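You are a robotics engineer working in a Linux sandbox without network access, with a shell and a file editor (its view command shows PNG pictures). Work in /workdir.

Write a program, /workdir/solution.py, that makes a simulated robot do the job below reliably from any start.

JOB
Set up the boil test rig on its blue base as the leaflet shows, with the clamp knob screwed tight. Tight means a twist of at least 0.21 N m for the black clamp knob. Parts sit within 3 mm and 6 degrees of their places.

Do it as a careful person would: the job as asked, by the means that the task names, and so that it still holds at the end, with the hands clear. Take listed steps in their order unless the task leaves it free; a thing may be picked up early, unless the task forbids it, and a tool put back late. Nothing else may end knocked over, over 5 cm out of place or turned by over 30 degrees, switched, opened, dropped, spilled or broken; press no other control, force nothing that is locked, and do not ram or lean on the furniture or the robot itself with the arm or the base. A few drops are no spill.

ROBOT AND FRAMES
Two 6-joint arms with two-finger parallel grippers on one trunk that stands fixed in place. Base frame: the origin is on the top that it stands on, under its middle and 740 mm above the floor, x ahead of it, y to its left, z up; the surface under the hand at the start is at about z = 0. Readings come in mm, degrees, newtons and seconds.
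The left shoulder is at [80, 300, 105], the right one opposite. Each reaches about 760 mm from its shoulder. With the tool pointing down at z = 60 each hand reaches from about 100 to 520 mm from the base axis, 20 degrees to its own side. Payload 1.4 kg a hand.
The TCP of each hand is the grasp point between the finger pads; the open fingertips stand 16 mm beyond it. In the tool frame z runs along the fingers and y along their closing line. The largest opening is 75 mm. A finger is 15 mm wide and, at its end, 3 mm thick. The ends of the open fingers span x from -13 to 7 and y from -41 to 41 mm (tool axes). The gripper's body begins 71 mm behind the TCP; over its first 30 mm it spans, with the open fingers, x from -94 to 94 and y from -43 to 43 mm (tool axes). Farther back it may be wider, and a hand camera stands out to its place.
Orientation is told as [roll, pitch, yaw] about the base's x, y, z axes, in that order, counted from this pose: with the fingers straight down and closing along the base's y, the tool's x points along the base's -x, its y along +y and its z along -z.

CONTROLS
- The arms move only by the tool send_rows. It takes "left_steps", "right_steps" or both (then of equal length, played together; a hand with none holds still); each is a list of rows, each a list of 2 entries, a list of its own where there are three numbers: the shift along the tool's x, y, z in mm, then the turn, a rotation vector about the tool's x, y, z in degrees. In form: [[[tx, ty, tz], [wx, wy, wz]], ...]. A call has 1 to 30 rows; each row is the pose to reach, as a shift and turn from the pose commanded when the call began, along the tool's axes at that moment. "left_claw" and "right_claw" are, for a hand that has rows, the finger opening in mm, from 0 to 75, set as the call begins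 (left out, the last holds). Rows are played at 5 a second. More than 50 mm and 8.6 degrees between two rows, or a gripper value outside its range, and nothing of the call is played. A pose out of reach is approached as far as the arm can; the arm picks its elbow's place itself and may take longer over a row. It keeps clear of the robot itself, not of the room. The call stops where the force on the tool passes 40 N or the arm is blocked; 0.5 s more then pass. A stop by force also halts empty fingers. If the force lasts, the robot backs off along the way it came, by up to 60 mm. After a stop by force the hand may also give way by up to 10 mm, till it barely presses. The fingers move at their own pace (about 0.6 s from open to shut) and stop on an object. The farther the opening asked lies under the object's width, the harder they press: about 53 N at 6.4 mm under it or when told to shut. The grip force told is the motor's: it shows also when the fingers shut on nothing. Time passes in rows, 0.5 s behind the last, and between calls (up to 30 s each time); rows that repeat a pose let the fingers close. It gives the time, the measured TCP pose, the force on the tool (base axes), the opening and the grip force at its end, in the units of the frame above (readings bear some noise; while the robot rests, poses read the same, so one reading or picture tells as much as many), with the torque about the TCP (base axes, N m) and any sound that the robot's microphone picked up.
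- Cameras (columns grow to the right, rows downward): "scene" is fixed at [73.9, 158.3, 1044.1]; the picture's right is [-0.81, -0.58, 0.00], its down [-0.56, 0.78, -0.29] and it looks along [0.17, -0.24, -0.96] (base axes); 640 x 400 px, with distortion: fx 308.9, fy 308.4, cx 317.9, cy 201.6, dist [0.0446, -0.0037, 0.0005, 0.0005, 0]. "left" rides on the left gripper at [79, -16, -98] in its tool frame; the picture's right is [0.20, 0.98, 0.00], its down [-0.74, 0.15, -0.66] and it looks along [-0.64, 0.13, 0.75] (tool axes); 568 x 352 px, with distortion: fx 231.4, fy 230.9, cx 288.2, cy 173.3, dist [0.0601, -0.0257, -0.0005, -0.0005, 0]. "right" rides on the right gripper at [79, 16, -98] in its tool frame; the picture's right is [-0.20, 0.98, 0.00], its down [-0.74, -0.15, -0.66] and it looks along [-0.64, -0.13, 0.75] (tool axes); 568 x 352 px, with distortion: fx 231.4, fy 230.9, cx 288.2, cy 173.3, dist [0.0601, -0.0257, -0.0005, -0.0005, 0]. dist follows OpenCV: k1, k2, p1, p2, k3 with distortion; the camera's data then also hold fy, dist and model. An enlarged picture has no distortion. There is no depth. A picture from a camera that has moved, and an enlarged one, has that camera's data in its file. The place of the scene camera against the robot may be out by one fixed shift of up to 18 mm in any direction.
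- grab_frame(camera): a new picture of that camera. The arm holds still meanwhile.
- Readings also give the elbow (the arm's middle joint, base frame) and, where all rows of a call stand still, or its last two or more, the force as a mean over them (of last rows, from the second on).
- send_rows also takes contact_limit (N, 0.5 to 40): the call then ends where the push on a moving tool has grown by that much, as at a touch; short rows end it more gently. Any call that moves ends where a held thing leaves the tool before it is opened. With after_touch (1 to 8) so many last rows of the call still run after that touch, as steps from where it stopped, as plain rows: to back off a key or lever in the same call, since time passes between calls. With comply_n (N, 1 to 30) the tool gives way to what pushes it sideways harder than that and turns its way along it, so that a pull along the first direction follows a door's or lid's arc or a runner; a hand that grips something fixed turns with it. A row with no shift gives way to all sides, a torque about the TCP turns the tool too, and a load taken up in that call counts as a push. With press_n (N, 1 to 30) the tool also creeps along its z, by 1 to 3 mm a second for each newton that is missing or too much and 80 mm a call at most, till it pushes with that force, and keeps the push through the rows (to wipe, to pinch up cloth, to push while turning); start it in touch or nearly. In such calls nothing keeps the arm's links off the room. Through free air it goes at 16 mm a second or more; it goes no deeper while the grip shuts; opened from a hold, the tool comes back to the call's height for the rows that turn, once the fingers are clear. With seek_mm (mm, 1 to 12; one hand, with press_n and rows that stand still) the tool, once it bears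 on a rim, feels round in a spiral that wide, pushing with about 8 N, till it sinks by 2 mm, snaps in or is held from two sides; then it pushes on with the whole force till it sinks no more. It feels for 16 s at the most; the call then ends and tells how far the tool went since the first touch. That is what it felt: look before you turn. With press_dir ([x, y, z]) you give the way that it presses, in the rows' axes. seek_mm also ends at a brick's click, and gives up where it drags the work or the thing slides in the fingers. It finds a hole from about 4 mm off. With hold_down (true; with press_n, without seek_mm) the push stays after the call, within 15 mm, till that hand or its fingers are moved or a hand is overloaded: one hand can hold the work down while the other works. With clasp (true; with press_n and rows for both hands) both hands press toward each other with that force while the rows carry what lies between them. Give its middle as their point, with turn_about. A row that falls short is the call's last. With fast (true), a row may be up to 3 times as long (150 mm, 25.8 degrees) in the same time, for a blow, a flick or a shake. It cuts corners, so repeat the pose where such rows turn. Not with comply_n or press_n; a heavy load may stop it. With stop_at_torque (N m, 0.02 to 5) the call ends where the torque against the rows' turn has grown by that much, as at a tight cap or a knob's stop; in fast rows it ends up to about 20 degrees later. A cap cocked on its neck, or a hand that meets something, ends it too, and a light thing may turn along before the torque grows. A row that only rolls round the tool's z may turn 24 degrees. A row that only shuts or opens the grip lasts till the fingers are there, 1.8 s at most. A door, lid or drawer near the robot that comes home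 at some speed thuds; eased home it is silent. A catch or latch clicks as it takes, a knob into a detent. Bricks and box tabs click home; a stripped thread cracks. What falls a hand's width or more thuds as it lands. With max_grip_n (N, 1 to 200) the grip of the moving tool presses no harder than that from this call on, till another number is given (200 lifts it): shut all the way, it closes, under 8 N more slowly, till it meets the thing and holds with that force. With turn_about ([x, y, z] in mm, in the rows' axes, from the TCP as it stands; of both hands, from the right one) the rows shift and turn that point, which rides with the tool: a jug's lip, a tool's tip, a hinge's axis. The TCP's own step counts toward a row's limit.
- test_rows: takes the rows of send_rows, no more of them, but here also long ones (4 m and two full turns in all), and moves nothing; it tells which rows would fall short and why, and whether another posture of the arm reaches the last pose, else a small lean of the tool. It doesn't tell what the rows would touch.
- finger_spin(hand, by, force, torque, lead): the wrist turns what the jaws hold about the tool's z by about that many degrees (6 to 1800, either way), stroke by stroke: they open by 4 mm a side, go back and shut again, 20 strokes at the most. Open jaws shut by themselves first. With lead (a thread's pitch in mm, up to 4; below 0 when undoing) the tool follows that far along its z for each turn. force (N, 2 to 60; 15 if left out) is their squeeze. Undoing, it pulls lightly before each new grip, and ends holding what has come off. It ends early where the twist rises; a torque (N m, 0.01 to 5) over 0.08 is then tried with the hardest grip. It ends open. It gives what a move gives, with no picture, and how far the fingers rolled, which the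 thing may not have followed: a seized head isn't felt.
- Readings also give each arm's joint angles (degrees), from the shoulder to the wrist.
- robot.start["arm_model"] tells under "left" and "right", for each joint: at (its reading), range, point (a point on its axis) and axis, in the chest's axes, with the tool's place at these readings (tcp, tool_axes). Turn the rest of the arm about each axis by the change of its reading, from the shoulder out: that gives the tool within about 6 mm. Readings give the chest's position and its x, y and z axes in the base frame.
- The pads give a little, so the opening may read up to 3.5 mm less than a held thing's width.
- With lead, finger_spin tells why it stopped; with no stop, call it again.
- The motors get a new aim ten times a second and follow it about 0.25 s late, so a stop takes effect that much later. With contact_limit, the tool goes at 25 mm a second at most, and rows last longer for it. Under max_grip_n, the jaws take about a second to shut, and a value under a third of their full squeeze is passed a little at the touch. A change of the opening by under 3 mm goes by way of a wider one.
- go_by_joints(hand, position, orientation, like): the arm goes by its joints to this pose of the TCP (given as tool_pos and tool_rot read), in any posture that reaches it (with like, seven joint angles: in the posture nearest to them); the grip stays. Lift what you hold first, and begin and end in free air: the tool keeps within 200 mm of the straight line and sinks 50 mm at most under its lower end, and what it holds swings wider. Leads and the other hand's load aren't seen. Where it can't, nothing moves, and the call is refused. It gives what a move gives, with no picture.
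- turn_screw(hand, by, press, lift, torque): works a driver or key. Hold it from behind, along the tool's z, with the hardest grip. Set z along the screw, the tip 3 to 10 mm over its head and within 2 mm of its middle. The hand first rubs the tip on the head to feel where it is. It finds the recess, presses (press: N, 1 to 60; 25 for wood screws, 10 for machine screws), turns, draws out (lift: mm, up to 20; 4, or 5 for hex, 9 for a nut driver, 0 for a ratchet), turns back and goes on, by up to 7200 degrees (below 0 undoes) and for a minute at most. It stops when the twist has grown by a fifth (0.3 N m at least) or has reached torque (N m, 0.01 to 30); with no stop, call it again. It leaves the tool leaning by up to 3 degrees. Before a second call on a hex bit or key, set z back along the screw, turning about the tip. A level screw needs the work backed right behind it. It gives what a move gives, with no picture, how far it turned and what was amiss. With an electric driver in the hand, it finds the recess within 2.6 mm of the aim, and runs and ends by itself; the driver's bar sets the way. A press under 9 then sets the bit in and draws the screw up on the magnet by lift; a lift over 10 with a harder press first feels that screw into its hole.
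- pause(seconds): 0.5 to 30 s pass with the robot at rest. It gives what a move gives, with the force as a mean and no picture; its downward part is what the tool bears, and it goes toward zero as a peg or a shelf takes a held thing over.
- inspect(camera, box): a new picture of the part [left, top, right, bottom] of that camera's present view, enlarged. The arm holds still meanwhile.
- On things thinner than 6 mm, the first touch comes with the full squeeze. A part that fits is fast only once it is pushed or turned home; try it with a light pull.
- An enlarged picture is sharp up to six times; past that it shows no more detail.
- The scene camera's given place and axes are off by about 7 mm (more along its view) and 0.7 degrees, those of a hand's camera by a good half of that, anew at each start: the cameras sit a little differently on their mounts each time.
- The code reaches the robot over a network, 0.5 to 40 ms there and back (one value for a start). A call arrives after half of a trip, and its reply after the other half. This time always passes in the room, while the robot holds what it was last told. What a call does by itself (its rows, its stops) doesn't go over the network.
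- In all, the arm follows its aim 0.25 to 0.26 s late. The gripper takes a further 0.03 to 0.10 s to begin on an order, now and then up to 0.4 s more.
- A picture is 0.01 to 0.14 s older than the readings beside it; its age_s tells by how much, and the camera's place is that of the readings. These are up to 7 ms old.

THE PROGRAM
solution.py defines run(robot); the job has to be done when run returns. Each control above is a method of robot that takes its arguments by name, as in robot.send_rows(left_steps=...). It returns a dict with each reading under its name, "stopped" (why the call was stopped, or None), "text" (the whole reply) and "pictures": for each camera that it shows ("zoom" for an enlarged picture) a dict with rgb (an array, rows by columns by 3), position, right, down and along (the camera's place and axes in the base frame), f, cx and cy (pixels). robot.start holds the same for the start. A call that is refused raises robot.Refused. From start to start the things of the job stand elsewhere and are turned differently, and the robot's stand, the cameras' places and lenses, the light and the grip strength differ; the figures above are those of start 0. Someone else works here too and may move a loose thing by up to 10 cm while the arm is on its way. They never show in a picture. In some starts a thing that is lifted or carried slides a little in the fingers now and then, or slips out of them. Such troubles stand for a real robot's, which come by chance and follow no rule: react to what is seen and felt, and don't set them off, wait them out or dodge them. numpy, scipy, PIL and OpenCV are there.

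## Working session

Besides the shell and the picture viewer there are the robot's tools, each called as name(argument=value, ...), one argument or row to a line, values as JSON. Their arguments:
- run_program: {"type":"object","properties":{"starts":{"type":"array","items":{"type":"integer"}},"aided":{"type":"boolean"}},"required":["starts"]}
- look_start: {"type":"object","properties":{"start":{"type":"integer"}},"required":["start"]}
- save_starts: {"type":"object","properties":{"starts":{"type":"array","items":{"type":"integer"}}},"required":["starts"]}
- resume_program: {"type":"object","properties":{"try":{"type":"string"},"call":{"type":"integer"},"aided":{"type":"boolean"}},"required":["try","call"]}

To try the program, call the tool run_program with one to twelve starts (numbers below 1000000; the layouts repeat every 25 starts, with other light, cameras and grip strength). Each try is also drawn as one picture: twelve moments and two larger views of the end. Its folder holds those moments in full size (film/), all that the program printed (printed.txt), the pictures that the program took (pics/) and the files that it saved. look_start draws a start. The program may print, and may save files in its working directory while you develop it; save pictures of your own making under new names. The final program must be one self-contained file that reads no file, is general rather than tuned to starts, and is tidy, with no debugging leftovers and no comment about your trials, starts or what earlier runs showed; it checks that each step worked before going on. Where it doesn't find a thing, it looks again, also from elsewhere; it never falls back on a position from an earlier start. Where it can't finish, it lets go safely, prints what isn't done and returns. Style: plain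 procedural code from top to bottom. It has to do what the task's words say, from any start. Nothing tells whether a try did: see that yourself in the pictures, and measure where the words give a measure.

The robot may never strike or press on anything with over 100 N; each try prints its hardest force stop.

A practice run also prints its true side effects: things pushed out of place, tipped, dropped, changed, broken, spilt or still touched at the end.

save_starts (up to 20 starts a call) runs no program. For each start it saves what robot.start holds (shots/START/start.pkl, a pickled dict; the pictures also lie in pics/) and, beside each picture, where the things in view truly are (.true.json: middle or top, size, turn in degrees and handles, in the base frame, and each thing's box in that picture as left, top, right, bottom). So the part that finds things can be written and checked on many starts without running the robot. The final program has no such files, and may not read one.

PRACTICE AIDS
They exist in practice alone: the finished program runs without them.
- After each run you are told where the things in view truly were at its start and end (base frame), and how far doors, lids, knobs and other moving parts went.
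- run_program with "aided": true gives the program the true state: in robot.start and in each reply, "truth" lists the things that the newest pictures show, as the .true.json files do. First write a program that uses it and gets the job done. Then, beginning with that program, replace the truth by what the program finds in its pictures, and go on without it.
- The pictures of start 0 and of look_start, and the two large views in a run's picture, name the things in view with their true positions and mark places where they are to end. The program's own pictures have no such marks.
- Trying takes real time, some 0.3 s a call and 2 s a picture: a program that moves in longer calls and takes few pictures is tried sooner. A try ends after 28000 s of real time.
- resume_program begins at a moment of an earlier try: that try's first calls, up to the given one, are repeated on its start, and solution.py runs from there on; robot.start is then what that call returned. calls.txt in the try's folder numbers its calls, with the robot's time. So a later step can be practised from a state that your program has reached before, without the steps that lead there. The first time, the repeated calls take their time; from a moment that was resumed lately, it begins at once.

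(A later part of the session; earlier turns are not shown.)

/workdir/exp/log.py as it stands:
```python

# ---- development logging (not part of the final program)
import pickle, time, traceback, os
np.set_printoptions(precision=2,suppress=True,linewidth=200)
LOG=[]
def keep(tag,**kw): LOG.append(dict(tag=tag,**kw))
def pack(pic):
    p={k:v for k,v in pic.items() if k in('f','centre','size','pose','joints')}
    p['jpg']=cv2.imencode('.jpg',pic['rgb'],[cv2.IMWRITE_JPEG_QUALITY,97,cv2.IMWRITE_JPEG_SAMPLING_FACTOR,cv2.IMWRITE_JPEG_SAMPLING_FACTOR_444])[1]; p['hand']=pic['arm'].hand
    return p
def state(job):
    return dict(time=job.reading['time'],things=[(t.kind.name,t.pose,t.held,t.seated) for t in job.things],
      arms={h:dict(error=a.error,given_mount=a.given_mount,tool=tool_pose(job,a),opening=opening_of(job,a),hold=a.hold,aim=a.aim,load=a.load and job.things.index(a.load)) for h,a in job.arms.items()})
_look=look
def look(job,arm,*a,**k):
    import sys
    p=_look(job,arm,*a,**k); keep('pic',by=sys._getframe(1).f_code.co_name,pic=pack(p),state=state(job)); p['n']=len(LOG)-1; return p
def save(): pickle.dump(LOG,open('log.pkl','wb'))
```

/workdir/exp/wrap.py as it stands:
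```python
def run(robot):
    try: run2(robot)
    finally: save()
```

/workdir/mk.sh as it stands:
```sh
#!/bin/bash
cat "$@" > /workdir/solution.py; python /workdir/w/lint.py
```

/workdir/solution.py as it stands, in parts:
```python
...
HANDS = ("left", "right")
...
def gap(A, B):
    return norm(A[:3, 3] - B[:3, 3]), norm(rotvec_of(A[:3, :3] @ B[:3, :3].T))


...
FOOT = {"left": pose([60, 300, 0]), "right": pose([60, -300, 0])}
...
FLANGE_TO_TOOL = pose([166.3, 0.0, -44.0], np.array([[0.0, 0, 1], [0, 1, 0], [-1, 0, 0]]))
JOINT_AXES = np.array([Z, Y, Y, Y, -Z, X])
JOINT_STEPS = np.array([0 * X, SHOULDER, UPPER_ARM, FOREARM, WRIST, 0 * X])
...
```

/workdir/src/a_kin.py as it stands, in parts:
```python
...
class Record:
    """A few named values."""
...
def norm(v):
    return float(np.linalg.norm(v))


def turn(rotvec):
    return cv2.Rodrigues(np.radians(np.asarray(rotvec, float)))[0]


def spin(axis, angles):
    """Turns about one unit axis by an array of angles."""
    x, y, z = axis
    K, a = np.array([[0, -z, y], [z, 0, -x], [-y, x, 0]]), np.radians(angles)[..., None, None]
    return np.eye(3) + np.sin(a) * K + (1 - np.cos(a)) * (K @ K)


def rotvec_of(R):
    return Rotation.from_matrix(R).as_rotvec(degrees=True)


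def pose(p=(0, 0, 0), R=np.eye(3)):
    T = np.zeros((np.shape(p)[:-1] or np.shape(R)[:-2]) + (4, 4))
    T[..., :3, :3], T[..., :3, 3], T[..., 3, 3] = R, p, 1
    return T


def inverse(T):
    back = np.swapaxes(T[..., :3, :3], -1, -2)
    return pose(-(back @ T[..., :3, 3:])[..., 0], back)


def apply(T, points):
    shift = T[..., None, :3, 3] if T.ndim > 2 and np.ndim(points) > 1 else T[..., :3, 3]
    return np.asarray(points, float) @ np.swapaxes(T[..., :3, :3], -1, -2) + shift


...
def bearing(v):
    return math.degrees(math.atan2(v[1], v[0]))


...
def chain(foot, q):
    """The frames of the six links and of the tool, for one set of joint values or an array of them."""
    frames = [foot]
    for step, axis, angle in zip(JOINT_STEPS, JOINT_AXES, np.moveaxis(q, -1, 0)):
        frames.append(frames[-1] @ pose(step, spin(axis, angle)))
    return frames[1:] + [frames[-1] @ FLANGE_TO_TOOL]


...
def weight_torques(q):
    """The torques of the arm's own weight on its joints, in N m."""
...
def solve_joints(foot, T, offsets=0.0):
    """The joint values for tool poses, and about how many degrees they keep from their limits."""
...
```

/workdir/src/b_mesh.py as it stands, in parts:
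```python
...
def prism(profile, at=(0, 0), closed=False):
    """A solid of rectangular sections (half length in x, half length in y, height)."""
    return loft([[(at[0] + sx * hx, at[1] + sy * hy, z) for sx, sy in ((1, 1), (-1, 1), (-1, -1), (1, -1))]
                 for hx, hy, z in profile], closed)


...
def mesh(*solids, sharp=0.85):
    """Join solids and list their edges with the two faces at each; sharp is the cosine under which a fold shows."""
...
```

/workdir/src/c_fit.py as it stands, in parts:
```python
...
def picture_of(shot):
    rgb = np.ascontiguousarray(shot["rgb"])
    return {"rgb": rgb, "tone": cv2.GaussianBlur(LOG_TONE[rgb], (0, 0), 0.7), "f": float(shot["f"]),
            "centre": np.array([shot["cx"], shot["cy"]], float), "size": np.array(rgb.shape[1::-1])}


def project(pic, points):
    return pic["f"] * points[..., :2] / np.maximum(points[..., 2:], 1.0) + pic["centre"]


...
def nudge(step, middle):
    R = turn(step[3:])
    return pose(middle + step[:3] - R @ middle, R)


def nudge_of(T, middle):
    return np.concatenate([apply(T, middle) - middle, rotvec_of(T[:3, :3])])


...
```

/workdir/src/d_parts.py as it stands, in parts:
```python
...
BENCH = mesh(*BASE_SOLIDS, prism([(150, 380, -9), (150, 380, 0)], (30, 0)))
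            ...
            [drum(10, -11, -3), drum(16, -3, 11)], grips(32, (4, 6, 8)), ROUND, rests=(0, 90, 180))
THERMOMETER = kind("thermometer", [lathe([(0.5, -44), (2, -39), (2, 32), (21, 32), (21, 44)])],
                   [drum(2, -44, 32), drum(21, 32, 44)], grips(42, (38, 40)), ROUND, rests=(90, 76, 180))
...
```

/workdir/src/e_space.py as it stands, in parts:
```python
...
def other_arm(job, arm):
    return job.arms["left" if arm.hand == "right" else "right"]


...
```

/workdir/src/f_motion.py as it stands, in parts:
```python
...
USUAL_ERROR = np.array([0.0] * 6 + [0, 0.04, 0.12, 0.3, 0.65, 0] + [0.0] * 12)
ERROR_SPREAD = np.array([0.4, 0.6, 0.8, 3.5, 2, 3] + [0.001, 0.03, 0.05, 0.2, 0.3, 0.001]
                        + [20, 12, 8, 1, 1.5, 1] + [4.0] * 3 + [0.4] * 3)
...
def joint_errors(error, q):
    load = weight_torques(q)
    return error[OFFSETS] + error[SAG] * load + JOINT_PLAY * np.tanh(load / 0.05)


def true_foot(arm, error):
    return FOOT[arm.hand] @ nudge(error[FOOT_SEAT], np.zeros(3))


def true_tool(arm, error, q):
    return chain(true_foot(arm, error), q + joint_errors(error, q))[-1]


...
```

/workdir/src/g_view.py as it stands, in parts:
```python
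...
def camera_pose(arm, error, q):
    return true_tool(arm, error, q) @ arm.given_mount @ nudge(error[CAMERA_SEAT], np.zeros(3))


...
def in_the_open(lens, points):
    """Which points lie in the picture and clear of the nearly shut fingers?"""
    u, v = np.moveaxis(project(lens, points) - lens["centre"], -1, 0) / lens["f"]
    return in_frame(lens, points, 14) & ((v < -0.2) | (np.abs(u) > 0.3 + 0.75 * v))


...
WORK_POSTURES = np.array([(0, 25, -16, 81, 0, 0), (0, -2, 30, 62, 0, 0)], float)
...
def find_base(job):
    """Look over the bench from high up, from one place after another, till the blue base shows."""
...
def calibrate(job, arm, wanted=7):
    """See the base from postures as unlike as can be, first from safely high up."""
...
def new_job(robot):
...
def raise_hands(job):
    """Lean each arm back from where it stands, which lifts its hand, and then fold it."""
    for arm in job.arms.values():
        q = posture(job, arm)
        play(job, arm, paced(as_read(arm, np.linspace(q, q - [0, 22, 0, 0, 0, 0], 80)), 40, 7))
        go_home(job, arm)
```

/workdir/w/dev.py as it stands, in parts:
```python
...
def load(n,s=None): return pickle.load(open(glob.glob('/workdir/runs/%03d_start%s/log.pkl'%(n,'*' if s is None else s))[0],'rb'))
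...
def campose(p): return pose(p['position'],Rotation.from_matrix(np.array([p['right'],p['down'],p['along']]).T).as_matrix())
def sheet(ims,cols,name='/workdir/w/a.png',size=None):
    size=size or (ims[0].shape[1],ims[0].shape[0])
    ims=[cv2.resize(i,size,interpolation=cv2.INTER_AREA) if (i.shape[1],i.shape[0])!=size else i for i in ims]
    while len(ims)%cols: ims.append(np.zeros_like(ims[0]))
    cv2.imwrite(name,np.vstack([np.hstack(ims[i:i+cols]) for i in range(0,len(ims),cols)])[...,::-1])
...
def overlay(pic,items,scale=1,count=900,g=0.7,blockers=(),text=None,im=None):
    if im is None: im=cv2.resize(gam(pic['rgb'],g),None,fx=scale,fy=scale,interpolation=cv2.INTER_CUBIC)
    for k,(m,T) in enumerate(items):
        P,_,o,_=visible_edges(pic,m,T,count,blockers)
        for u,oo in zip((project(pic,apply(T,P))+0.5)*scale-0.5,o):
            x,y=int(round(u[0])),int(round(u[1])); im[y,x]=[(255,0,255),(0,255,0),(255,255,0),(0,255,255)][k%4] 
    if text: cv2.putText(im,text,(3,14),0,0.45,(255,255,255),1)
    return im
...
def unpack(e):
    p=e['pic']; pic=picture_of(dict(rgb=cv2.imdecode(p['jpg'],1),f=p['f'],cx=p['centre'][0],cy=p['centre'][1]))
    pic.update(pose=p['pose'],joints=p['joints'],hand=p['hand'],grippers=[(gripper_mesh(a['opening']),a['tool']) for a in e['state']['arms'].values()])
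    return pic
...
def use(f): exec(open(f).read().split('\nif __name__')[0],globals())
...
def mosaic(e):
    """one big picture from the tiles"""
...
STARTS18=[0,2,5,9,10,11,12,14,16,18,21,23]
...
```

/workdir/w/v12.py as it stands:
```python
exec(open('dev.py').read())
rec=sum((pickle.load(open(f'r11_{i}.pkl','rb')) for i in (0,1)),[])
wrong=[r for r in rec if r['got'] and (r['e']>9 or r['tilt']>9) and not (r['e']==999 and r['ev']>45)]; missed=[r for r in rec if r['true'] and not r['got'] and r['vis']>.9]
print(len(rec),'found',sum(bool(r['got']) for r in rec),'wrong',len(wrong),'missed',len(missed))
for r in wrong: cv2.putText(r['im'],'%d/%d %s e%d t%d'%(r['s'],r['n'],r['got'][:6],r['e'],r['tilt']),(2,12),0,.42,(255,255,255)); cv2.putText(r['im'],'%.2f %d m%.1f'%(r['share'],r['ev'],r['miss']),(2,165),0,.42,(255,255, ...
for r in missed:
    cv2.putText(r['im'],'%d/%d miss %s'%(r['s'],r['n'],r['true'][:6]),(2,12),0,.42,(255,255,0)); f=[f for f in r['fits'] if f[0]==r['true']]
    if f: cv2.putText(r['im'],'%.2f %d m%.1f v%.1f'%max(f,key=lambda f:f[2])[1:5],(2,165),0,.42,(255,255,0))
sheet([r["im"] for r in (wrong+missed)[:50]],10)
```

View /workdir/w/a.png

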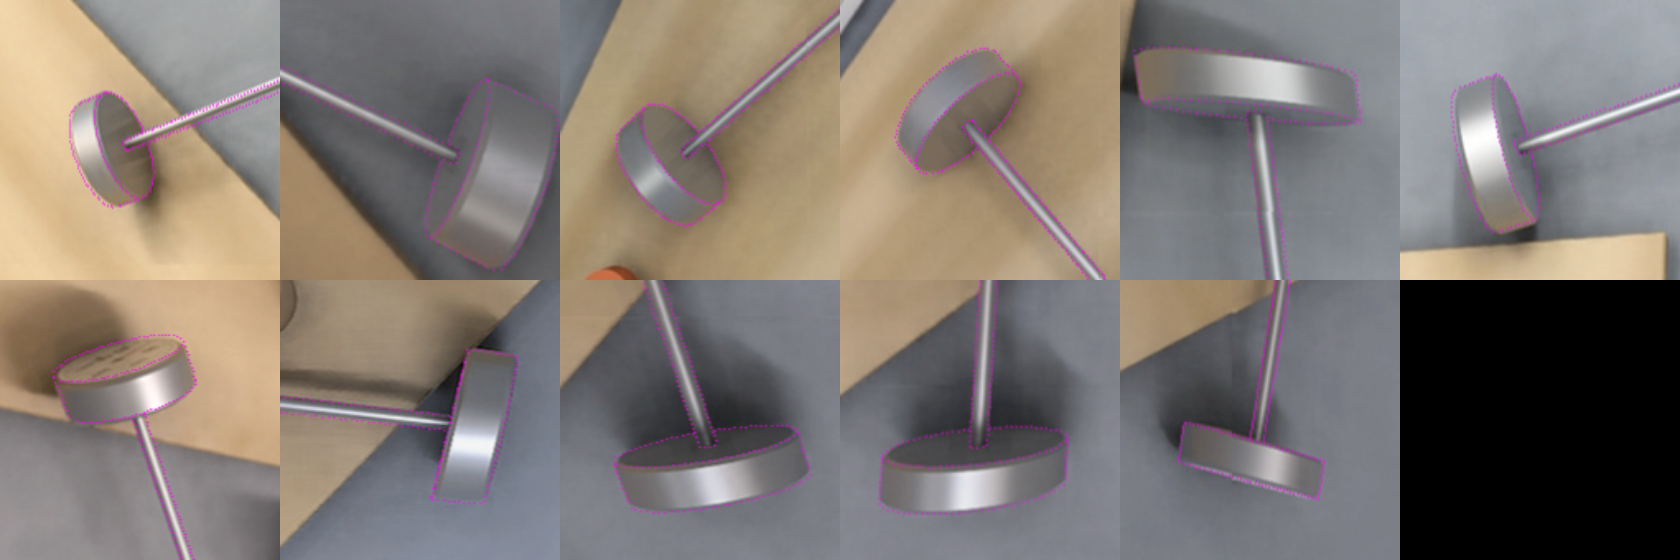

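```bash
cd /workdir/w; sed -i 's/lathe(\[(0.5, -44), (2, -39), (2, 32), (21, 32), (21, 44)\])/lathe([(0.5, -44), (1.6, -39), (1.6, 32), (21, 32), (21, 43.5)])/' ../src/d_parts.py; cat > v14.py <<'E'
exec(open('dev.py').read())
from scipy.optimize import least_squares
L=load(18,0); e=[e for e in L if e['tag']=='cal'][0]; B=pose([314,-120,9]); h='right'
a=e['state']['arms'][h]; arm=Record(hand=h,given_mount=a['given_mount']); S=e['s'][h]
def res(x): return np.array([w@nudge_of(inverse(camera_pose(arm,x,q)@seen)@B,BENCH['middle']) for q,seen,w in S])
for mult in (1,3,10):
    r=least_squares(lambda x: np.r_[res(x).ravel(),(x-USUAL_ERROR)/ERROR_SPREAD/mult],a['error'])
    print(r.x,np.linalg.norm(res(r.x),axis=1),(true_tool(arm,r.x,WORK_POSTURES)-chain(FOOT[h],WORK_POSTURES)[-1])[:,:3,3].ravel())
C=[c for c in L if c.get('by')=='calibrate' and c['pic']['hand']==h]; ims=[]
for q,seen,w in S[-3:]:
    for c in C:
        if np.allclose(c['pic']['joints'],q): ims.append(overlay(unpack(c),[(BENCH,seen)],count=2500))
sheet(ims[::2]+ims[1::2],3)
E
python v14.py
```

```text
[ -0.13  -0.71   1.46  -7.35  -2.16   4.36   0.     0.07  -0.07   0.49   2.01  -0.   -28.16  -5.37   5.53  -0.46  -1.34  -0.81   2.2   -1.79   4.63  -0.35  -0.04   0.01] [5.65 5.15 5.75 2.39 3.14 7.88 9.88] [-4.39 -0.73  5.64 -4.5   0.9   3.9 ]
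[ -0.12  -1.02   3.36  -8.16  -2.19   4.47  -0.     0.11  -0.27   0.73   2.32  -0.   -26.42  -5.33   7.23  -0.45  -1.46  -0.77   2.69  -1.07   2.95  -0.29  -0.03   0.  ] [6.   4.45 5.49 2.72 3.87 7.05 8.68] [-3.03 -0.27  4.17 -4.23  1.28  2.82]
[ -0.12  -1.11   4.03  -8.44  -2.18   4.52  -0.     0.12  -0.35   0.79   2.28  -0.   -25.88  -5.39   7.67  -0.47  -1.46  -0.74   2.86  -0.73   2.2   -0.3   -0.03   0.01] [6.15 4.31 5.38 2.95 4.01 7.05 8.46] [-2.49 -0.08  3.49 -4.08  1.39  2.22]
```

View /workdir/w/a.png

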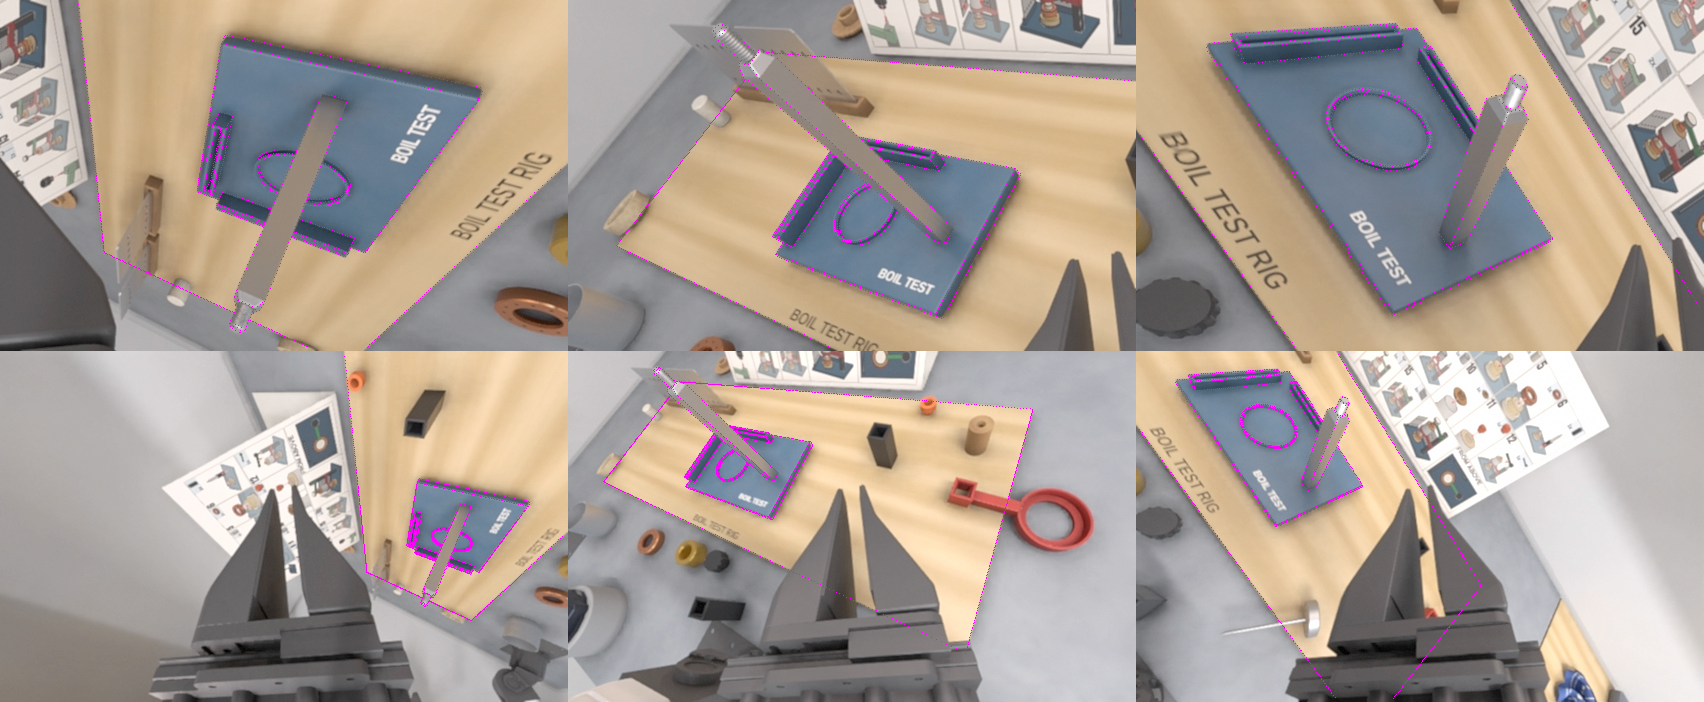

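```bash
cd /workdir/w; ls ../runs/018_start0/pics | head -8; cat ../runs/018_start0/pics/$(ls ../runs/018_start0/pics | grep json | sed -n 5p) | head -c 700; echo; head -c 1500 ../runs/018_start0/calls.txt; cat > v15.py <<'E'
exec(open('dev.py').read())
L=load(18,0); J=sorted(glob.glob('../runs/018_start0/pics/*zoom*.json')); P=[e for e in L if e['tag']=='pic']
print(len(J),len(P))
for f,e in list(zip(J,P))[:29]:
    d=json.load(open(f)); h=e['pic']['hand']; C=chain(FOOT[h],e['pic']['joints'])[-1]@e['state']['arms'][h]['given_mount']
    print(h,e['pic']['joints'].round(),np.array(gap(C,campose(d))))
E
python v15.py
```

```text
000_left.json
000_left.png
000_right.json
000_right.png
000_scene.json
000_scene.png
008_zoom.json
008_zoom.png
{"position": [165.6, -38.3, 408.8], "right": [-0.5441, 0.4946, -0.6777], "down": [0.4902, 0.843, 0.2217], "along": [0.681, -0.2115, -0.7011], "f": 313.4, "cx": 193.4, "cy": 230.5, "age_s": 0.05}
1 1.7 s send_rows
2 4.0 s send_rows
3 5.5 s send_rows
4 7.8 s send_rows
5 11.6 s send_rows
6 11.6 s inspect
7 14.1 s send_rows
8 14.1 s inspect
9 14.1 s inspect
10 21.0 s send_rows
11 22.1 s send_rows
12 22.1 s inspect
13 22.1 s inspect
14 28.9 s send_rows
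15 29.8 s send_rows
16 29.8 s inspect
17 29.8 s inspect
18 33.8 s send_rows
19 33.8 s inspect
20 33.8 s inspect
21 37.5 s send_rows
22 37.5 s inspect
23 37.5 s inspect
24 42.3 s send_rows
25 42.3 s inspect
26 42.3 s inspect
27 49.2 s send_rows
28 50.5 s send_rows
29 50.5 s inspect
30 50.5 s inspect
31 56.9 s send_rows
32 60.5 s send_rows
33 60.5 s inspect
34 60.5 s inspect
35 63.5 s send_rows
36 63.5 s inspect
37 63.5 s inspect
38 68.3 s send_rows
39 68.3 s inspect
40 68.4 s inspect
41 73.4 s send_rows
42 73.4 s inspect
43 73.4 s inspect
44 77.2 s send_rows
45 77.2 s inspect
46 77.2 s inspect
47 84.4 s send_rows
48 86.3 s send_rows
49 86.3 s inspect
50 86.3 s inspect
51 89.6 s send_rows
52 89.6 s inspect
53 89.6 s inspect
54 92.3 s send_rows
55 92.3 s inspect
56 92.3 s inspect
57 92.3 s inspect
58 92.4 s inspect
59 92.4 s inspect
60 92.4 s inspect
61 92.4 s inspect
62 92.4 s inspect
63 92.4 s inspect
64 92.4 s inspect
65 96.7 s send_rows
66 100.4 s send_rows
67 100.4 s inspect
68 100.4 s inspect
69 100.4 s inspect
70 100.4 s inspect
71 100.4 s inspect
72 100.4 s inspect
73 100.4 s inspect
74 100.4 s inspect
75 100.5 s inspect
76 100.5 s inspect
77 103.5 s send_rows
78 103.5 s inspect
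79 103.5 s inspect
80 103.5 s inspect
81199 46
left [-30. -19. -11.  68.  31. -98.] [0.57 0.12]
left [-50.   1. -13.  57.  19. -84.] [0.51 0.11]
left [-50.   1. -13.  57.  19. -84.] [0.51 0.11]
left [-91.  -1.   5.  34. -46. 105.] [1.03 0.14]
left [-91.  -1.   5.  34. -46. 105.] [1.03 0.14]
left [-91.  -9.  37.  -3. -48. -96.] [0.17 0.07]
left [-91.  -9.  37.  -3. -48. -96.] [0.17 0.07]
left [-29. -37.  39.  29.  61. -26.] [0.65 0.09]
left [-29. -37.  39.  29.  61. -26.] [0.59 0.09]
left [-103.  -18.    1.   79.  -16.   -8.] [1.05 0.04]
left [-103.  -18.    1.   79.  -16.   -8.] [1.05 0.03]
left [-80.  -4.   2.  29. -27. -96.] [0.45 0.03]
left [-80.  -4.   2.  29. -27. -96.] [0.4  0.04]
left [-99.  23. -18.  52. -53. 100.] [0.9 0.1]
left [-99.  23. -18.  52. -53. 100.] [0.93 0.08]
right [ -8. -17.  13.  52. -51.  74.] [1.62 0.08]
right [ -8. -17.  13.  52. -51.  74.] [1.71 0.09]
right [ 37. -18. -18.  73.   9. 103.] [1.57 0.08]
right [ 37. -18. -18.  73.   9. 103.] [1.51 0.06]
right [ 73. -30.  15.  83.   8.  26.] [1.28 0.07]
right [ 73. -30.  15.  83.   8.  26.] [1.28 0.07]
right [  63.    2.  -27.   84.   38. -106.] [1.34 0.03]
right [  63.    2.  -27.   84.   38. -106.] [1.34 0.05]
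right [ -25.   -3.   -6.   73.  -24. -110.] [1.62 0.05]
right [ -25.   -3.   -6.   73.  -24. -110.] [1.65 0.07]
right [-70.  -3.  41.  83. -60.  66.] [2.28 0.07]
right [-70.  -3.  41.  83. -60.  66.] [2.28 0.05]
right [-42. -32.  39.  63. -60.  67.] [1.44 0.06]
right [-42. -32.  39.  63. -60.  67.] [1.44 0.06]
```

```bash
cd /workdir/w; cat > v16.py <<'E'
exec(open('dev.py').read())
from scipy.optimize import least_squares
D=[]
for s in STARTS18:
    L=load(18,s); e=[e for e in L if e['tag']=='cal'][0]; B=e['state']['things'][0][1]; Bt=pose([314,round(B[1,3]/10)*10,9])
    for h in HANDS: D.append((s,h,e['state']['arms'][h],[np.array(c) for c in zip(*e['s'][h])],Bt))
pickle.dump(D,open('cal18.pkl','wb'))
def cam(h,a,x,g,q):
    qq=q+joint_errors(x,q)+g['gain']*q/57+g['sin']*np.cos(np.radians(q))+g['play']*np.tanh(weight_torques(q)/.05)
    T=FOOT[h]@nudge(x[12:18],np.zeros(3))
    for k in range(6): T=T@pose(JOINT_STEPS[k]+g['len'][3*k:3*k+3],turn(g['tilt'][3*k:3*k+3]))@pose(R=spin(JOINT_AXES[k],qq[:,k]))
    return T@FLANGE_TO_TOOL@a['given_mount']@nudge(x[18:24],np.zeros(3))
G=dict(gain=6,sin=6,play=6,len=18,tilt=18)
def fit(d,name,sig,idx=None):
    s,h,a,(q,seen,w),B=d; n=G.get(name,0); idx=np.arange(n) if idx is None else np.array(idx); m=BENCH['middle']
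    def res(x):
        g={k:np.zeros(v) for k,v in G.items()}
        if n: g[name][idx]=x[24:]
        off=inverse(cam(h,a,x[:24],g,q)@seen)@B
        return np.r_[(w@np.hstack([apply(off,m)-m,rotvec_of(off[:,:3,:3])])[...,None]).ravel(),(x[:24]-USUAL_ERROR)/ERROR_SPREAD,x[24:]/sig]
    r=least_squares(res,np.r_[a['error'],np.zeros(len(idx))],max_nfev=6); return 2*r.cost,r.x
if __name__=='__main__':
  for name,sig in (('none',1),('gain',1),('sin',1),('play',.3),('len',3),('tilt',.7)):
    R=[fit(d,name,sig) for d in D]; c=np.array([r[0] for r in R]); print(name,c.round().astype(int),round(c.sum()))
    if name!='none': print('   start0',R[1][1][24:]); print('   mean',np.mean([r[1][24:] for r in R],0)); print('   sd',np.std([r[1][24:] for r in R],0))
E
python v16.py
```

```text
none [ 34 322  42  35  28  43  63  41  36  34  17  61  25  28 166  38  51  66  16  48  27  37  40  33] 1332
gain [ 26 187  33  26  25  28  23  29  25  28  14  49  18  23 126  25  47  62  11  39  25  26  33  29] 958
   start0 [-0.42 -0.18 -0.64 -0.11 -1.47  0.14]
   mean [-0.06  0.05 -0.05  0.01 -0.05 -0.06]
   sd [0.16 0.23 0.21 0.18 0.39 0.07]
sin [ 25 170  39  25  17  23  33  31  27  24  14  42  15  26 142  27  40  54  13  36  21  25  27  27] 922
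   start0 [-1.4  -0.02  2.42 -1.98 -0.05  0.81]
   mean [-0.04  0.2   0.19 -0.1   0.01 -0.  ]
   sd [0.4  0.36 0.62 0.45 0.34 0.27]
play [ 32 258  33  31  24  31  54  36  32  31  14  53  24  27 156  33  50  62  14  42  26  28  35  33] 1157
   start0 [-0.   -0.17  0.16 -0.19  0.62  0.  ]
   mean [-0.    0.03 -0.03  0.   -0.    0.  ]
   sd [0.   0.12 0.06 0.04 0.18 0.  ]
len [ 30 228  29  31  23  40  51  30  28  27  14  56  19  21 134  25  38  51  15  35  18  32  33  25] 1032
   start0 [-0.62 -0.32  1.26 -1.06  0.65  1.26  0.18  0.65 -4.88 -3.02  0.65  0.38  8.51  0.65 -0.15  0.96 -1.1  -0.15]
   mean [ 0.14  0.02 -0.02 -0.66  0.01 -0.02  0.72  0.01  0.25 -0.31  0.01  0.65  0.81  0.01 -0.13  0.43  0.07 -0.13]
   sd [0.27 0.16 0.45 1.34 0.25 0.45 1.09 0.25 1.77 1.28 0.25 0.74 2.08 0.25 0.78 1.22 0.8  0.78]
tilt [ 22 137  33  23  16  17  31  17  30  26  10  33  14  23  64  21  31  19  13  25  20  26  29  19] 701
   start0 [-0.12 -0.2   0.21  0.18 -0.44 -0.53 -0.65  0.36 -1.16  1.95 -0.29  0.19 -0.16 -0.76  0.05  0.21  0.82  0.05]
   mean [ 0.01 -0.15  0.01  0.04  0.02  0.01  0.04 -0.12 -0.07  0.08  0.03  0.04  0.01 -0.1  -0.03 -0.01  0.1  -0.03]
   sd [0.07 0.05 0.13 0.17 0.2  0.18 0.23 0.19 0.34 0.46 0.11 0.26 0.19 0.3  0.13 0.13 0.22 0.13]
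```

```bash
cd /workdir/w; cat > v17.py <<'E'
exec(open('dev.py').read()); use('v16.py')
for i in (1,14,17,6,11):
    d=D[i]; print(d[0],d[1],d[2]['error'][:6],d[2]['error'][12:18]); out=[]
    for name,n in G.items():
        for k in range(n):
            c,x=fit(d,name,10,[k]); out.append((round(c),name,k,round(x[24],2)))
    print('   ',sorted(out)[:5])
    c,x=fit(d,'tilt',3); print('   ',round(c),x[24:])
E
python v17.py
```

```text
0 right [-0.07 -0.42 -0.03 -6.7  -2.13  4.33] [-25.68  -7.21   1.5   -0.61  -0.87  -0.47]
    [(255, 'tilt', 9, np.float64(1.17)), (257, 'play', 4, np.float64(0.72)), (261, 'len', 12, np.float64(11.56)), (261, 'tilt', 8, np.float64(-1.38)), (271, 'gain', 4, np.float64(-1.22))]
    110 [-0.46 -0.76  4.25  0.04 -0.93 -4.71 -0.67  1.56 -1.46  2.3  -3.38  1.09  0.22 -1.02  0.03  2.12  0.92  0.03]
14 left [ 0.14  0.18 -0.48  7.68  1.88 -0.7 ] [32.37  2.15 -6.2   0.31 -0.34  0.9 ]
    [(106, 'tilt', 9, np.float64(-0.47)), (115, 'tilt', 3, np.float64(-0.88)), (125, 'tilt', 11, np.float64(0.57)), (125, 'tilt', 12, np.float64(-0.53)), (135, 'gain', 4, np.float64(-0.46))]
    58 [ 0.66 -0.2  -2.36 -0.49 -0.4   1.9   0.13  0.31  0.65 -0.1   3.15  0.59 -0.    0.01 -0.35 -0.36 -0.27 -0.35]
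16 right [ 0.01  0.26  0.04  4.89  0.47 -2.05] [25.04  2.02 -3.13 -0.26 -1.25  0.09]
    [(27, 'tilt', 6, np.float64(0.88)), (41, 'tilt', 8, np.float64(-0.88)), (43, 'tilt', 12, np.float64(0.37)), (45, 'tilt', 9, np.float64(0.57)), (54, 'len', 4, np.float64(1.71))]
    15 [-0.03 -1.08  0.24 -0.25  0.39  0.12  0.62  0.19 -0.68  0.54  2.34  0.13 -0.32 -0.88 -0.55 -1.12  0.24 -0.55]
9 left [ 0.04  0.12 -0.67  0.09  0.8   0.32] [ 1.04  1.88 -0.57  0.11 -0.8   0.23]
    [(33, 'gain', 5, np.float64(-0.25)), (43, 'sin', 0, np.float64(-0.55)), (48, 'tilt', 16, np.float64(0.33)), (51, 'gain', 0, np.float64(-0.23)), (54, 'play', 4, np.float64(-0.23))]
    27 [ 0.12 -0.81 -0.72 -0.28  0.42  1.58  0.31 -1.13 -0.68  0.3   0.14 -0.63 -0.61 -0.37 -0.47  0.08  0.37 -0.47]
11 right [-0.01  0.41 -1.21 -1.35  1.19  3.75] [-6.8   1.8  -1.8   0.07 -1.04 -0.06]
    [(46, 'tilt', 8, np.float64(-0.27)), (52, 'sin', 5, np.float64(-0.37)), (52, 'tilt', 6, np.float64(0.17)), (54, 'sin', 1, np.float64(0.79)), (56, 'play', 1, np.float64(0.17))]
    30 [-0.2  -0.64  0.37  0.2  -0.01  0.33  0.26 -0.84 -0.3  -0.4  -0.51 -0.37 -0.04 -0.19 -0.56  1.85 -0.29 -0.56]
```

```bash
cd /workdir/w; cat > v18.py <<'E'
exec(open('dev.py').read())
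PL=mesh(prism([(39,102,0),(39,102,7)],(-1,0)))
ims=[]
for s,h in ((0,'right'),(14,'left'),(16,'right'),(10,'right')):
    L=load(18,s); c_=0
    for e in [e for e in L if e.get('by')=='scan']:
        pic=unpack(e); foot=true_foot(Record(hand=h),e['state']['arms'][h]['error']); back=inverse(pic['pose'])
        vis=in_the_open(pic,apply(back@foot,[(0,-90,0),(0,90,0)]))
        if vis.any() and c_<4 and (pic['hand']!=h or c_<2):
            c_+=1; big=mosaic(e); z=picture_of(dict(rgb=big['rgb'],f=big['f'],cx=big['centre'][0],cy=big['centre'][1]))
            im=overlay(z,[(PL,back@foot),(PL,back@FOOT[h])],count=1500); u=project(z,apply(back@foot,(0,-80 if vis[0] else 80,0)))
            im=cv2.getRectSubPix(im,(340,340),tuple(u)); cv2.putText(im,f"{s} {h} by {pic['hand']}",(3,14),0,.5,(255,255,255)); ims.append(im)
sheet(ims,5)
E
python v18.py
```

```text
(no output)
```

View /workdir/w/a.png

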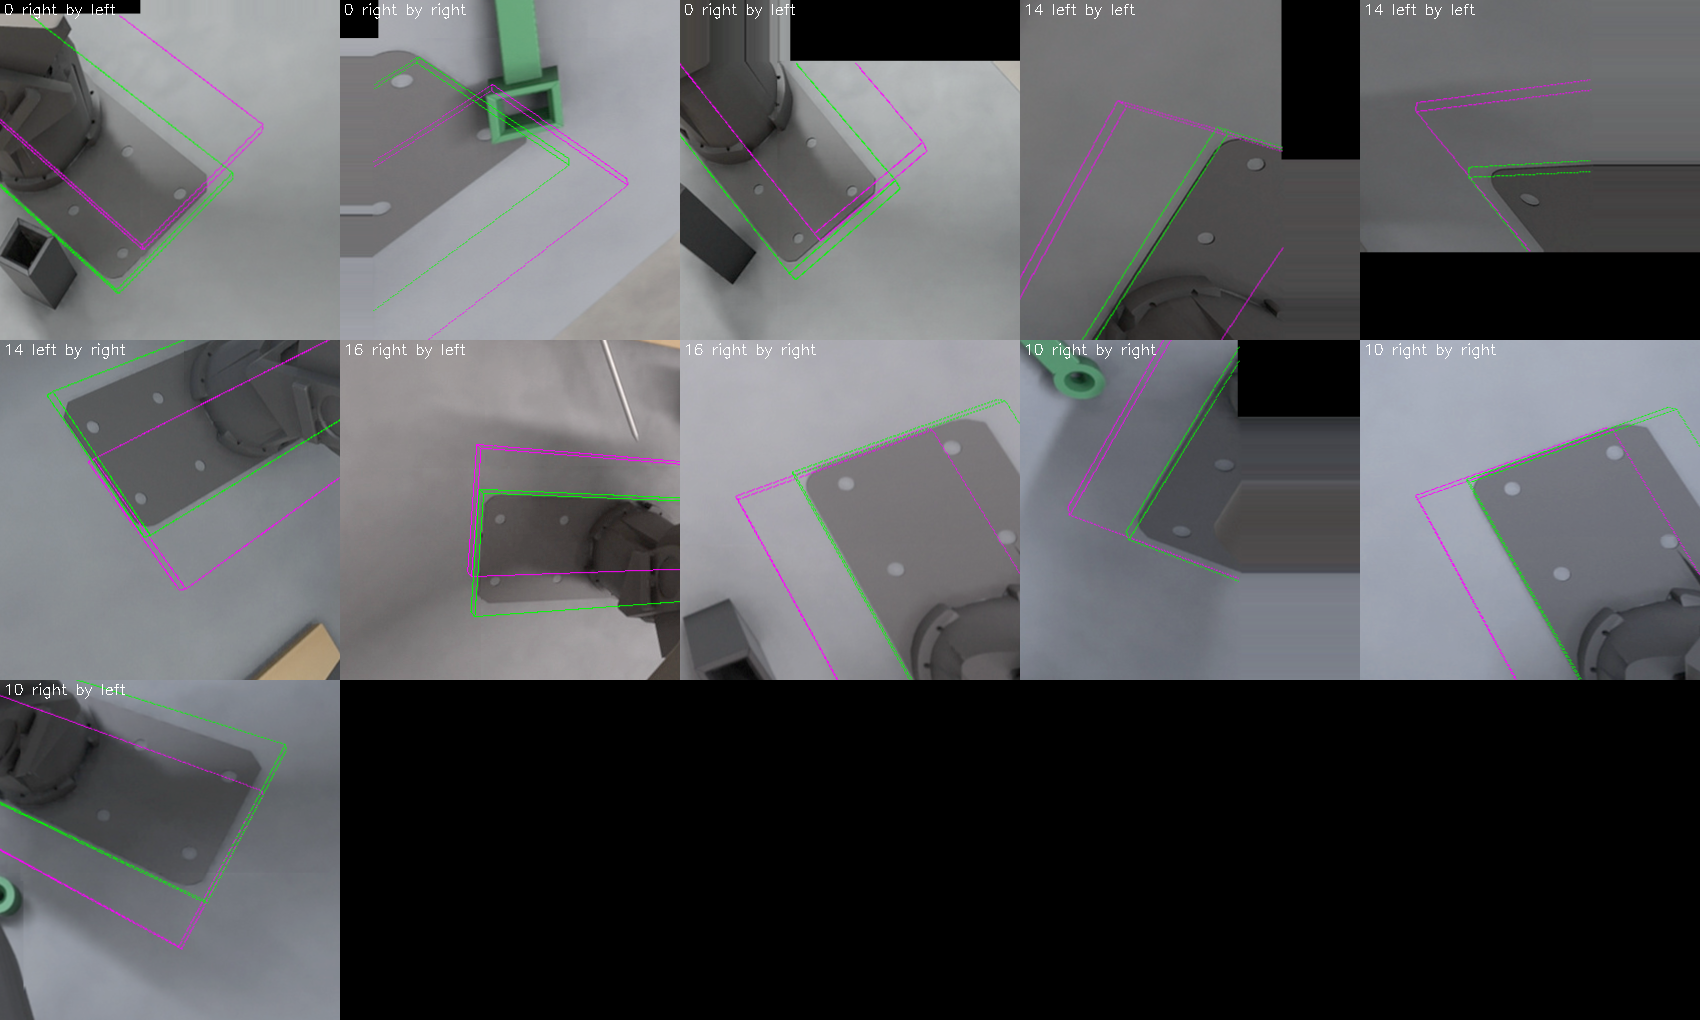

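```bash
cd /workdir/w; cat > v19.py <<'E'
exec(open('dev.py').read())
from scipy.optimize import least_squares
D=pickle.load(open('cal18.pkl','rb'))
def tool(h,x,q,model):
    S=nudge(x[12:18],np.zeros(3))
    if model=='A': return chain(FOOT[h]@S,q+joint_errors(x,q))[-1]
    if model=='B':
        qe=solve_joints(np.eye(4),S@chain(np.eye(4),q)[-1])[0]; return chain(FOOT[h],qe+joint_errors(x,qe))[-1]
def fit(d,model,spread=ERROR_SPREAD,usual=USUAL_ERROR):
    s,h,a,(q,seen,w),B=d; m=BENCH['middle']
    def res(x):
        off=inverse(tool(h,x,q,model)@a['given_mount']@nudge(x[18:24],np.zeros(3))@seen)@B
        return np.r_[(w@np.hstack([apply(off,m)-m,rotvec_of(off[:,:3,:3])])[...,None]).ravel(),(x-usual)/spread]
    r=least_squares(res,a['error'],max_nfev=8); return 2*r.cost,r.x
if __name__=='__main__':
  for model in 'AB':
    R=[fit(d,model) for d in D]; c=np.array([r[0] for r in R]); print(model,c.round().astype(int),round(c.sum()))
    x=np.array([r[1] for r in R]); print(x.mean(0)); print(x.std(0))
  print(x[[1,14,17,6,11]][:,[0,1,2,3,4,5,12,13,14,15,16,17]])
E
python v19.py
```

```text
A [ 34 322  42  35  28  43  63  41  36  34  17  61  25  28 166  38  51  66  16  48  27  37  40  33] 1332
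[-0.    0.02 -0.25  0.88  0.13 -0.18  0.    0.05  0.1   0.39  0.6  -0.    6.01  0.41 -0.28 -0.01 -0.84 -0.02  0.44 -0.82  1.21 -0.1   0.03  0.01]
[ 0.07  0.37  0.57  2.99  1.4   2.53  0.    0.02  0.04  0.11  0.38  0.   12.05  2.62  2.9   0.16  0.33  0.41  2.46  2.64  4.38  0.24  0.21  0.14]
B [ 34 406  43  32  28  33  58  40  34  34  18  60  25  26  68  35  51  27  16  48  25  32  39  30] 1240
[-0.01 -0.01 -0.26  0.91  0.11 -0.24 -0.    0.05  0.11  0.39  0.47  0.    7.    0.99 -0.42  0.05 -0.92 -0.07  0.45 -0.55  0.85 -0.1   0.01 -0.01]
[ 0.06  0.34  0.48  2.85  1.36  2.49  0.    0.02  0.02  0.11  0.15  0.   12.05  2.52  2.09  0.13  0.36  0.4   2.5   2.66  4.3   0.25  0.21  0.14]
[[ -0.16  -0.4    0.46  -6.94  -1.92   3.7  -19.28   2.11   0.67   0.1   -1.78  -1.  ]
 [  0.03  -0.18   0.53   7.1    0.66  -0.97  38.75   2.96  -3.62   0.35  -0.89   0.19]
 [  0.02   0.25   0.17   4.93   0.77  -2.01  25.91   1.71  -2.15  -0.04  -1.55   0.14]
 [  0.02   0.11  -0.53   0.02   0.77   0.32   0.76   0.27  -0.29   0.11  -0.84   0.15]
 [  0.03   0.41  -1.51  -0.95   1.28   3.8   -4.39   0.35  -3.09   0.03  -1.05   0.21]]
```

```bash
cd /workdir
python - <<'E'
s=open('/workdir/exp/log.py').read()
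s=s.replace("state=state(job)); p['n']","state=state(job),reading={k:v for k,v in job.reading.items() if k not in('text','pictures')}); p['n']")
open('/workdir/exp/log.py','w').write(s)
E
cat > exp/e10.py <<'E'
def run2(robot):
    job=new_job(robot); raise_hands(job)
    arm=find_base(job)
    for a in (arm,other_arm(job,arm)): calibrate(job,a,22)
    B=job.base.pose; print('base',B[:2,3],round(bearing(B[:3,0]),2),job.reading['time'],[len(a.sightings) for a in job.arms.values()])
    keep('cal',s={h:a.sightings for h,a in job.arms.items()},state=state(job))
E
./mk.sh src/[a-h]_*.py exp/log.py exp/wrap.py exp/e10.py
```

```text
(no output)
```

run_program(
  starts=[0,14,16],
)

```text
start 0: the program ran to its end; ended at 245 s after 159 calls; force stops 0; side effects: none; picture: runs/019_start0/film.png
truly, at the start (base frame, mm): round heat tile middle [233.0, 276.0, 13.0], turned 110.0 degrees; brass test burner middle [154.0, -109.0, 11.0], turned 177.0 degrees; white wick roll middle [381.0, 236.0, 24.0], turned -36.0 degrees; copper simmer ring middle [138.0, 1.0, 6.0], turned 149.0 degrees; black spacer middle [381.0, -347.0, 39.0], turned 89.0 degrees; black spacer middle [117.0, -229.0, 30.0], turned -166.0 degrees; red pot ring middle [349.0, -508.0, 18.0], turned 90.0 degrees; small test pot middle [121.0, 159.0, 25.0], turned -56.0 degrees; cork lid middle [558.0, 143.0, 9.0], turned -17.0 degrees; orange probe bung middle [473.0, -375.0, 18.0], turned 22.0 degrees; green probe arm middle [81.0, -434.0, 10.0], turned 146.0 degrees; dial thermometer middle [187.0, -318.0, 30.0], turned 59.0 degrees; draft screen middle [425.0, 55.0, 54.0], turned -90.0 degrees; draft screen middle [425.0, 180.0, 54.0], turned -90.0 degrees; black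 clamp knob middle [162.0, -167.0, 11.0], turned -24.0 degrees; blue rig base middle [314.0, -120.0, 102.0], turned -90.0 degrees
truly, at the end (base frame, mm): round heat tile middle [233.0, 276.0, 13.0], turned 110.0 degrees; brass test burner middle [154.0, -109.0, 11.0], turned 177.0 degrees; white wick roll middle [381.0, 236.0, 24.0], turned -36.0 degrees; copper simmer ring middle [138.0, 1.0, 6.0], turned 149.0 degrees; black spacer middle [381.0, -347.0, 39.0], turned 89.0 degrees; black spacer middle [117.0, -229.0, 30.0], turned -166.0 degrees; red pot ring middle [349.0, -508.0, 18.0], turned 90.0 degrees; small test pot middle [121.0, 159.0, 25.0], turned -56.0 degrees; cork lid middle [558.0, 143.0, 9.0], turned -17.0 degrees; orange probe bung middle [473.0, -375.0, 18.0], turned 22.0 degrees; draft screen middle [425.0, 55.0, 54.0], turned -90.0 degrees; draft screen middle [425.0, 180.0, 54.0], turned -90.0 degrees; black clamp knob middle [162.0, -167.0, 11.0], turned -24.0 degrees; blue rig base middle [314.0, -120.0, 102.0], turned -90.0 degrees; boil test rig board middle [344.0, -120.0, 25.0], turned -90.0 degrees; boil test rig leaflet middle [609.0, -138.0, 133.0], turned -89.0 degrees
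base [ 315.46 -120.3 ] 0.25 245.3 [22, 22]

start 14: the program ran to its end; ended at 157 s after 134 calls; force stops 0; side effects: none; picture: runs/019_start14/film.png
truly, at the start (base frame, mm): round heat tile middle [304.0, 227.0, 16.0], turned -55.0 degrees; brass test burner middle [500.0, 158.0, 18.0], turned 84.0 degrees; white wick roll middle [392.0, 222.0, 24.0], turned 40.0 degrees; copper simmer ring middle [203.0, -58.0, 15.0], turned 39.0 degrees; black spacer middle [133.0, -287.0, 12.0], turned -99.0 degrees; black spacer middle [101.0, -125.0, 30.0], turned -76.0 degrees; red pot ring middle [378.0, -338.0, 19.0], turned -15.0 degrees; small test pot middle [398.0, 286.0, 30.0], turned 97.0 degrees; cork lid middle [377.0, 109.0, 18.0], turned 92.0 degrees; orange probe bung middle [122.0, -459.0, 9.0], turned 144.0 degrees; green probe arm middle [435.0, -191.0, 19.0], turned 74.0 degrees; dial thermometer middle [202.0, -531.0, 21.0], turned 103.0 degrees; draft screen middle [425.0, 55.0, 54.0], turned -90.0 degrees; draft screen middle [425.0, 180.0, 54.0], turned -90.0 degrees; black clamp knob middle [357.0, -487.0, 20.0], turned -71.0 degrees; blue rig base middle [314.0, -120.0, 102.0], turned -90.0 degrees
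truly, at the end (base frame, mm): brass test burner middle [500.0, 158.0, 18.0], turned 84.0 degrees; white wick roll middle [392.0, 222.0, 24.0], turned 40.0 degrees; copper simmer ring middle [203.0, -58.0, 15.0], turned 39.0 degrees; black spacer middle [133.0, -287.0, 12.0], turned -99.0 degrees; black spacer middle [101.0, -125.0, 30.0], turned -76.0 degrees; red pot ring middle [378.0, -338.0, 19.0], turned -15.0 degrees; small test pot middle [398.0, 286.0, 30.0], turned 97.0 degrees; cork lid middle [377.0, 109.0, 18.0], turned 92.0 degrees; green probe arm middle [435.0, -191.0, 19.0], turned 74.0 degrees; dial thermometer middle [202.0, -531.0, 21.0], turned 103.0 degrees; draft screen middle [425.0, 55.0, 54.0], turned -90.0 degrees; draft screen middle [425.0, 180.0, 54.0], turned -90.0 degrees; black clamp knob middle [357.0, -487.0, 20.0], turned -71.0 degrees; blue rig base middle [314.0, -120.0, 102.0], turned -90.0 degrees; boil test rig board middle [344.0, -120.0, 25.0], turned -90.0 degrees; boil test rig leaflet middle [612.0, -128.0, 133.0], turned -92.0 degrees
base [ 314.67 -119.47] -0.34 152.7 [22, 22]

start 16: the program ran to its end; ended at 196 s after 143 calls; force stops 0; side effects: none; picture: runs/019_start16/film.png
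truly, at the start (base frame, mm): round heat tile middle [294.0, 382.0, 12.0], turned -82.0 degrees; brass test burner middle [402.0, 402.0, 11.0], turned 50.0 degrees; white wick roll middle [573.0, 262.0, 15.0], turned -167.0 degrees; copper simmer ring middle [140.0, 161.0, 6.0], turned 154.0 degrees; black spacer middle [155.0, -346.0, 30.0], turned -84.0 degrees; black spacer middle [304.0, -449.0, 12.0], turned -177.0 degrees; red pot ring middle [481.0, -434.0, 15.0], turned 140.0 degrees; small test pot middle [176.0, 269.0, 30.0], turned -171.0 degrees; cork lid middle [111.0, 2.0, 9.0], turned -7.0 degrees; orange probe bung middle [277.0, -532.0, 9.0], turned -143.0 degrees; green probe arm middle [390.0, -198.0, 19.0], turned 173.0 degrees; dial thermometer middle [178.0, -254.0, 30.0], turned 120.0 degrees; draft screen middle [425.0, 155.0, 54.0], turned -90.0 degrees; draft screen middle [425.0, 280.0, 54.0], turned -90.0 degrees; blue rig base middle [314.0, -20.0, 102.0], turned -90.0 degrees; boil test rig board middle [344.0, -20.0, 25.0], turned -90.0 degrees
truly, at the end (base frame, mm): round heat tile middle [294.0, 382.0, 12.0], turned -82.0 degrees; brass test burner middle [402.0, 402.0, 11.0], turned 50.0 degrees; white wick roll middle [573.0, 262.0, 15.0], turned -167.0 degrees; copper simmer ring middle [140.0, 161.0, 6.0], turned 154.0 degrees; black spacer middle [304.0, -449.0, 12.0], turned -177.0 degrees; red pot ring middle [481.0, -434.0, 15.0], turned 140.0 degrees; small test pot middle [176.0, 269.0, 30.0], turned -171.0 degrees; cork lid middle [111.0, 2.0, 9.0], turned -7.0 degrees; orange probe bung middle [277.0, -532.0, 9.0], turned -143.0 degrees; green probe arm middle [390.0, -198.0, 19.0], turned 173.0 degrees; dial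 thermometer middle [178.0, -254.0, 30.0], turned 120.0 degrees; draft screen middle [425.0, 155.0, 54.0], turned -90.0 degrees; draft screen middle [425.0, 280.0, 54.0], turned -90.0 degrees; blue rig base middle [314.0, -20.0, 102.0], turned -90.0 degrees; boil test rig board middle [344.0, -20.0, 25.0], turned -90.0 degrees
base [314.52 -20.16] 0.0 195.5 [22, 22]
```

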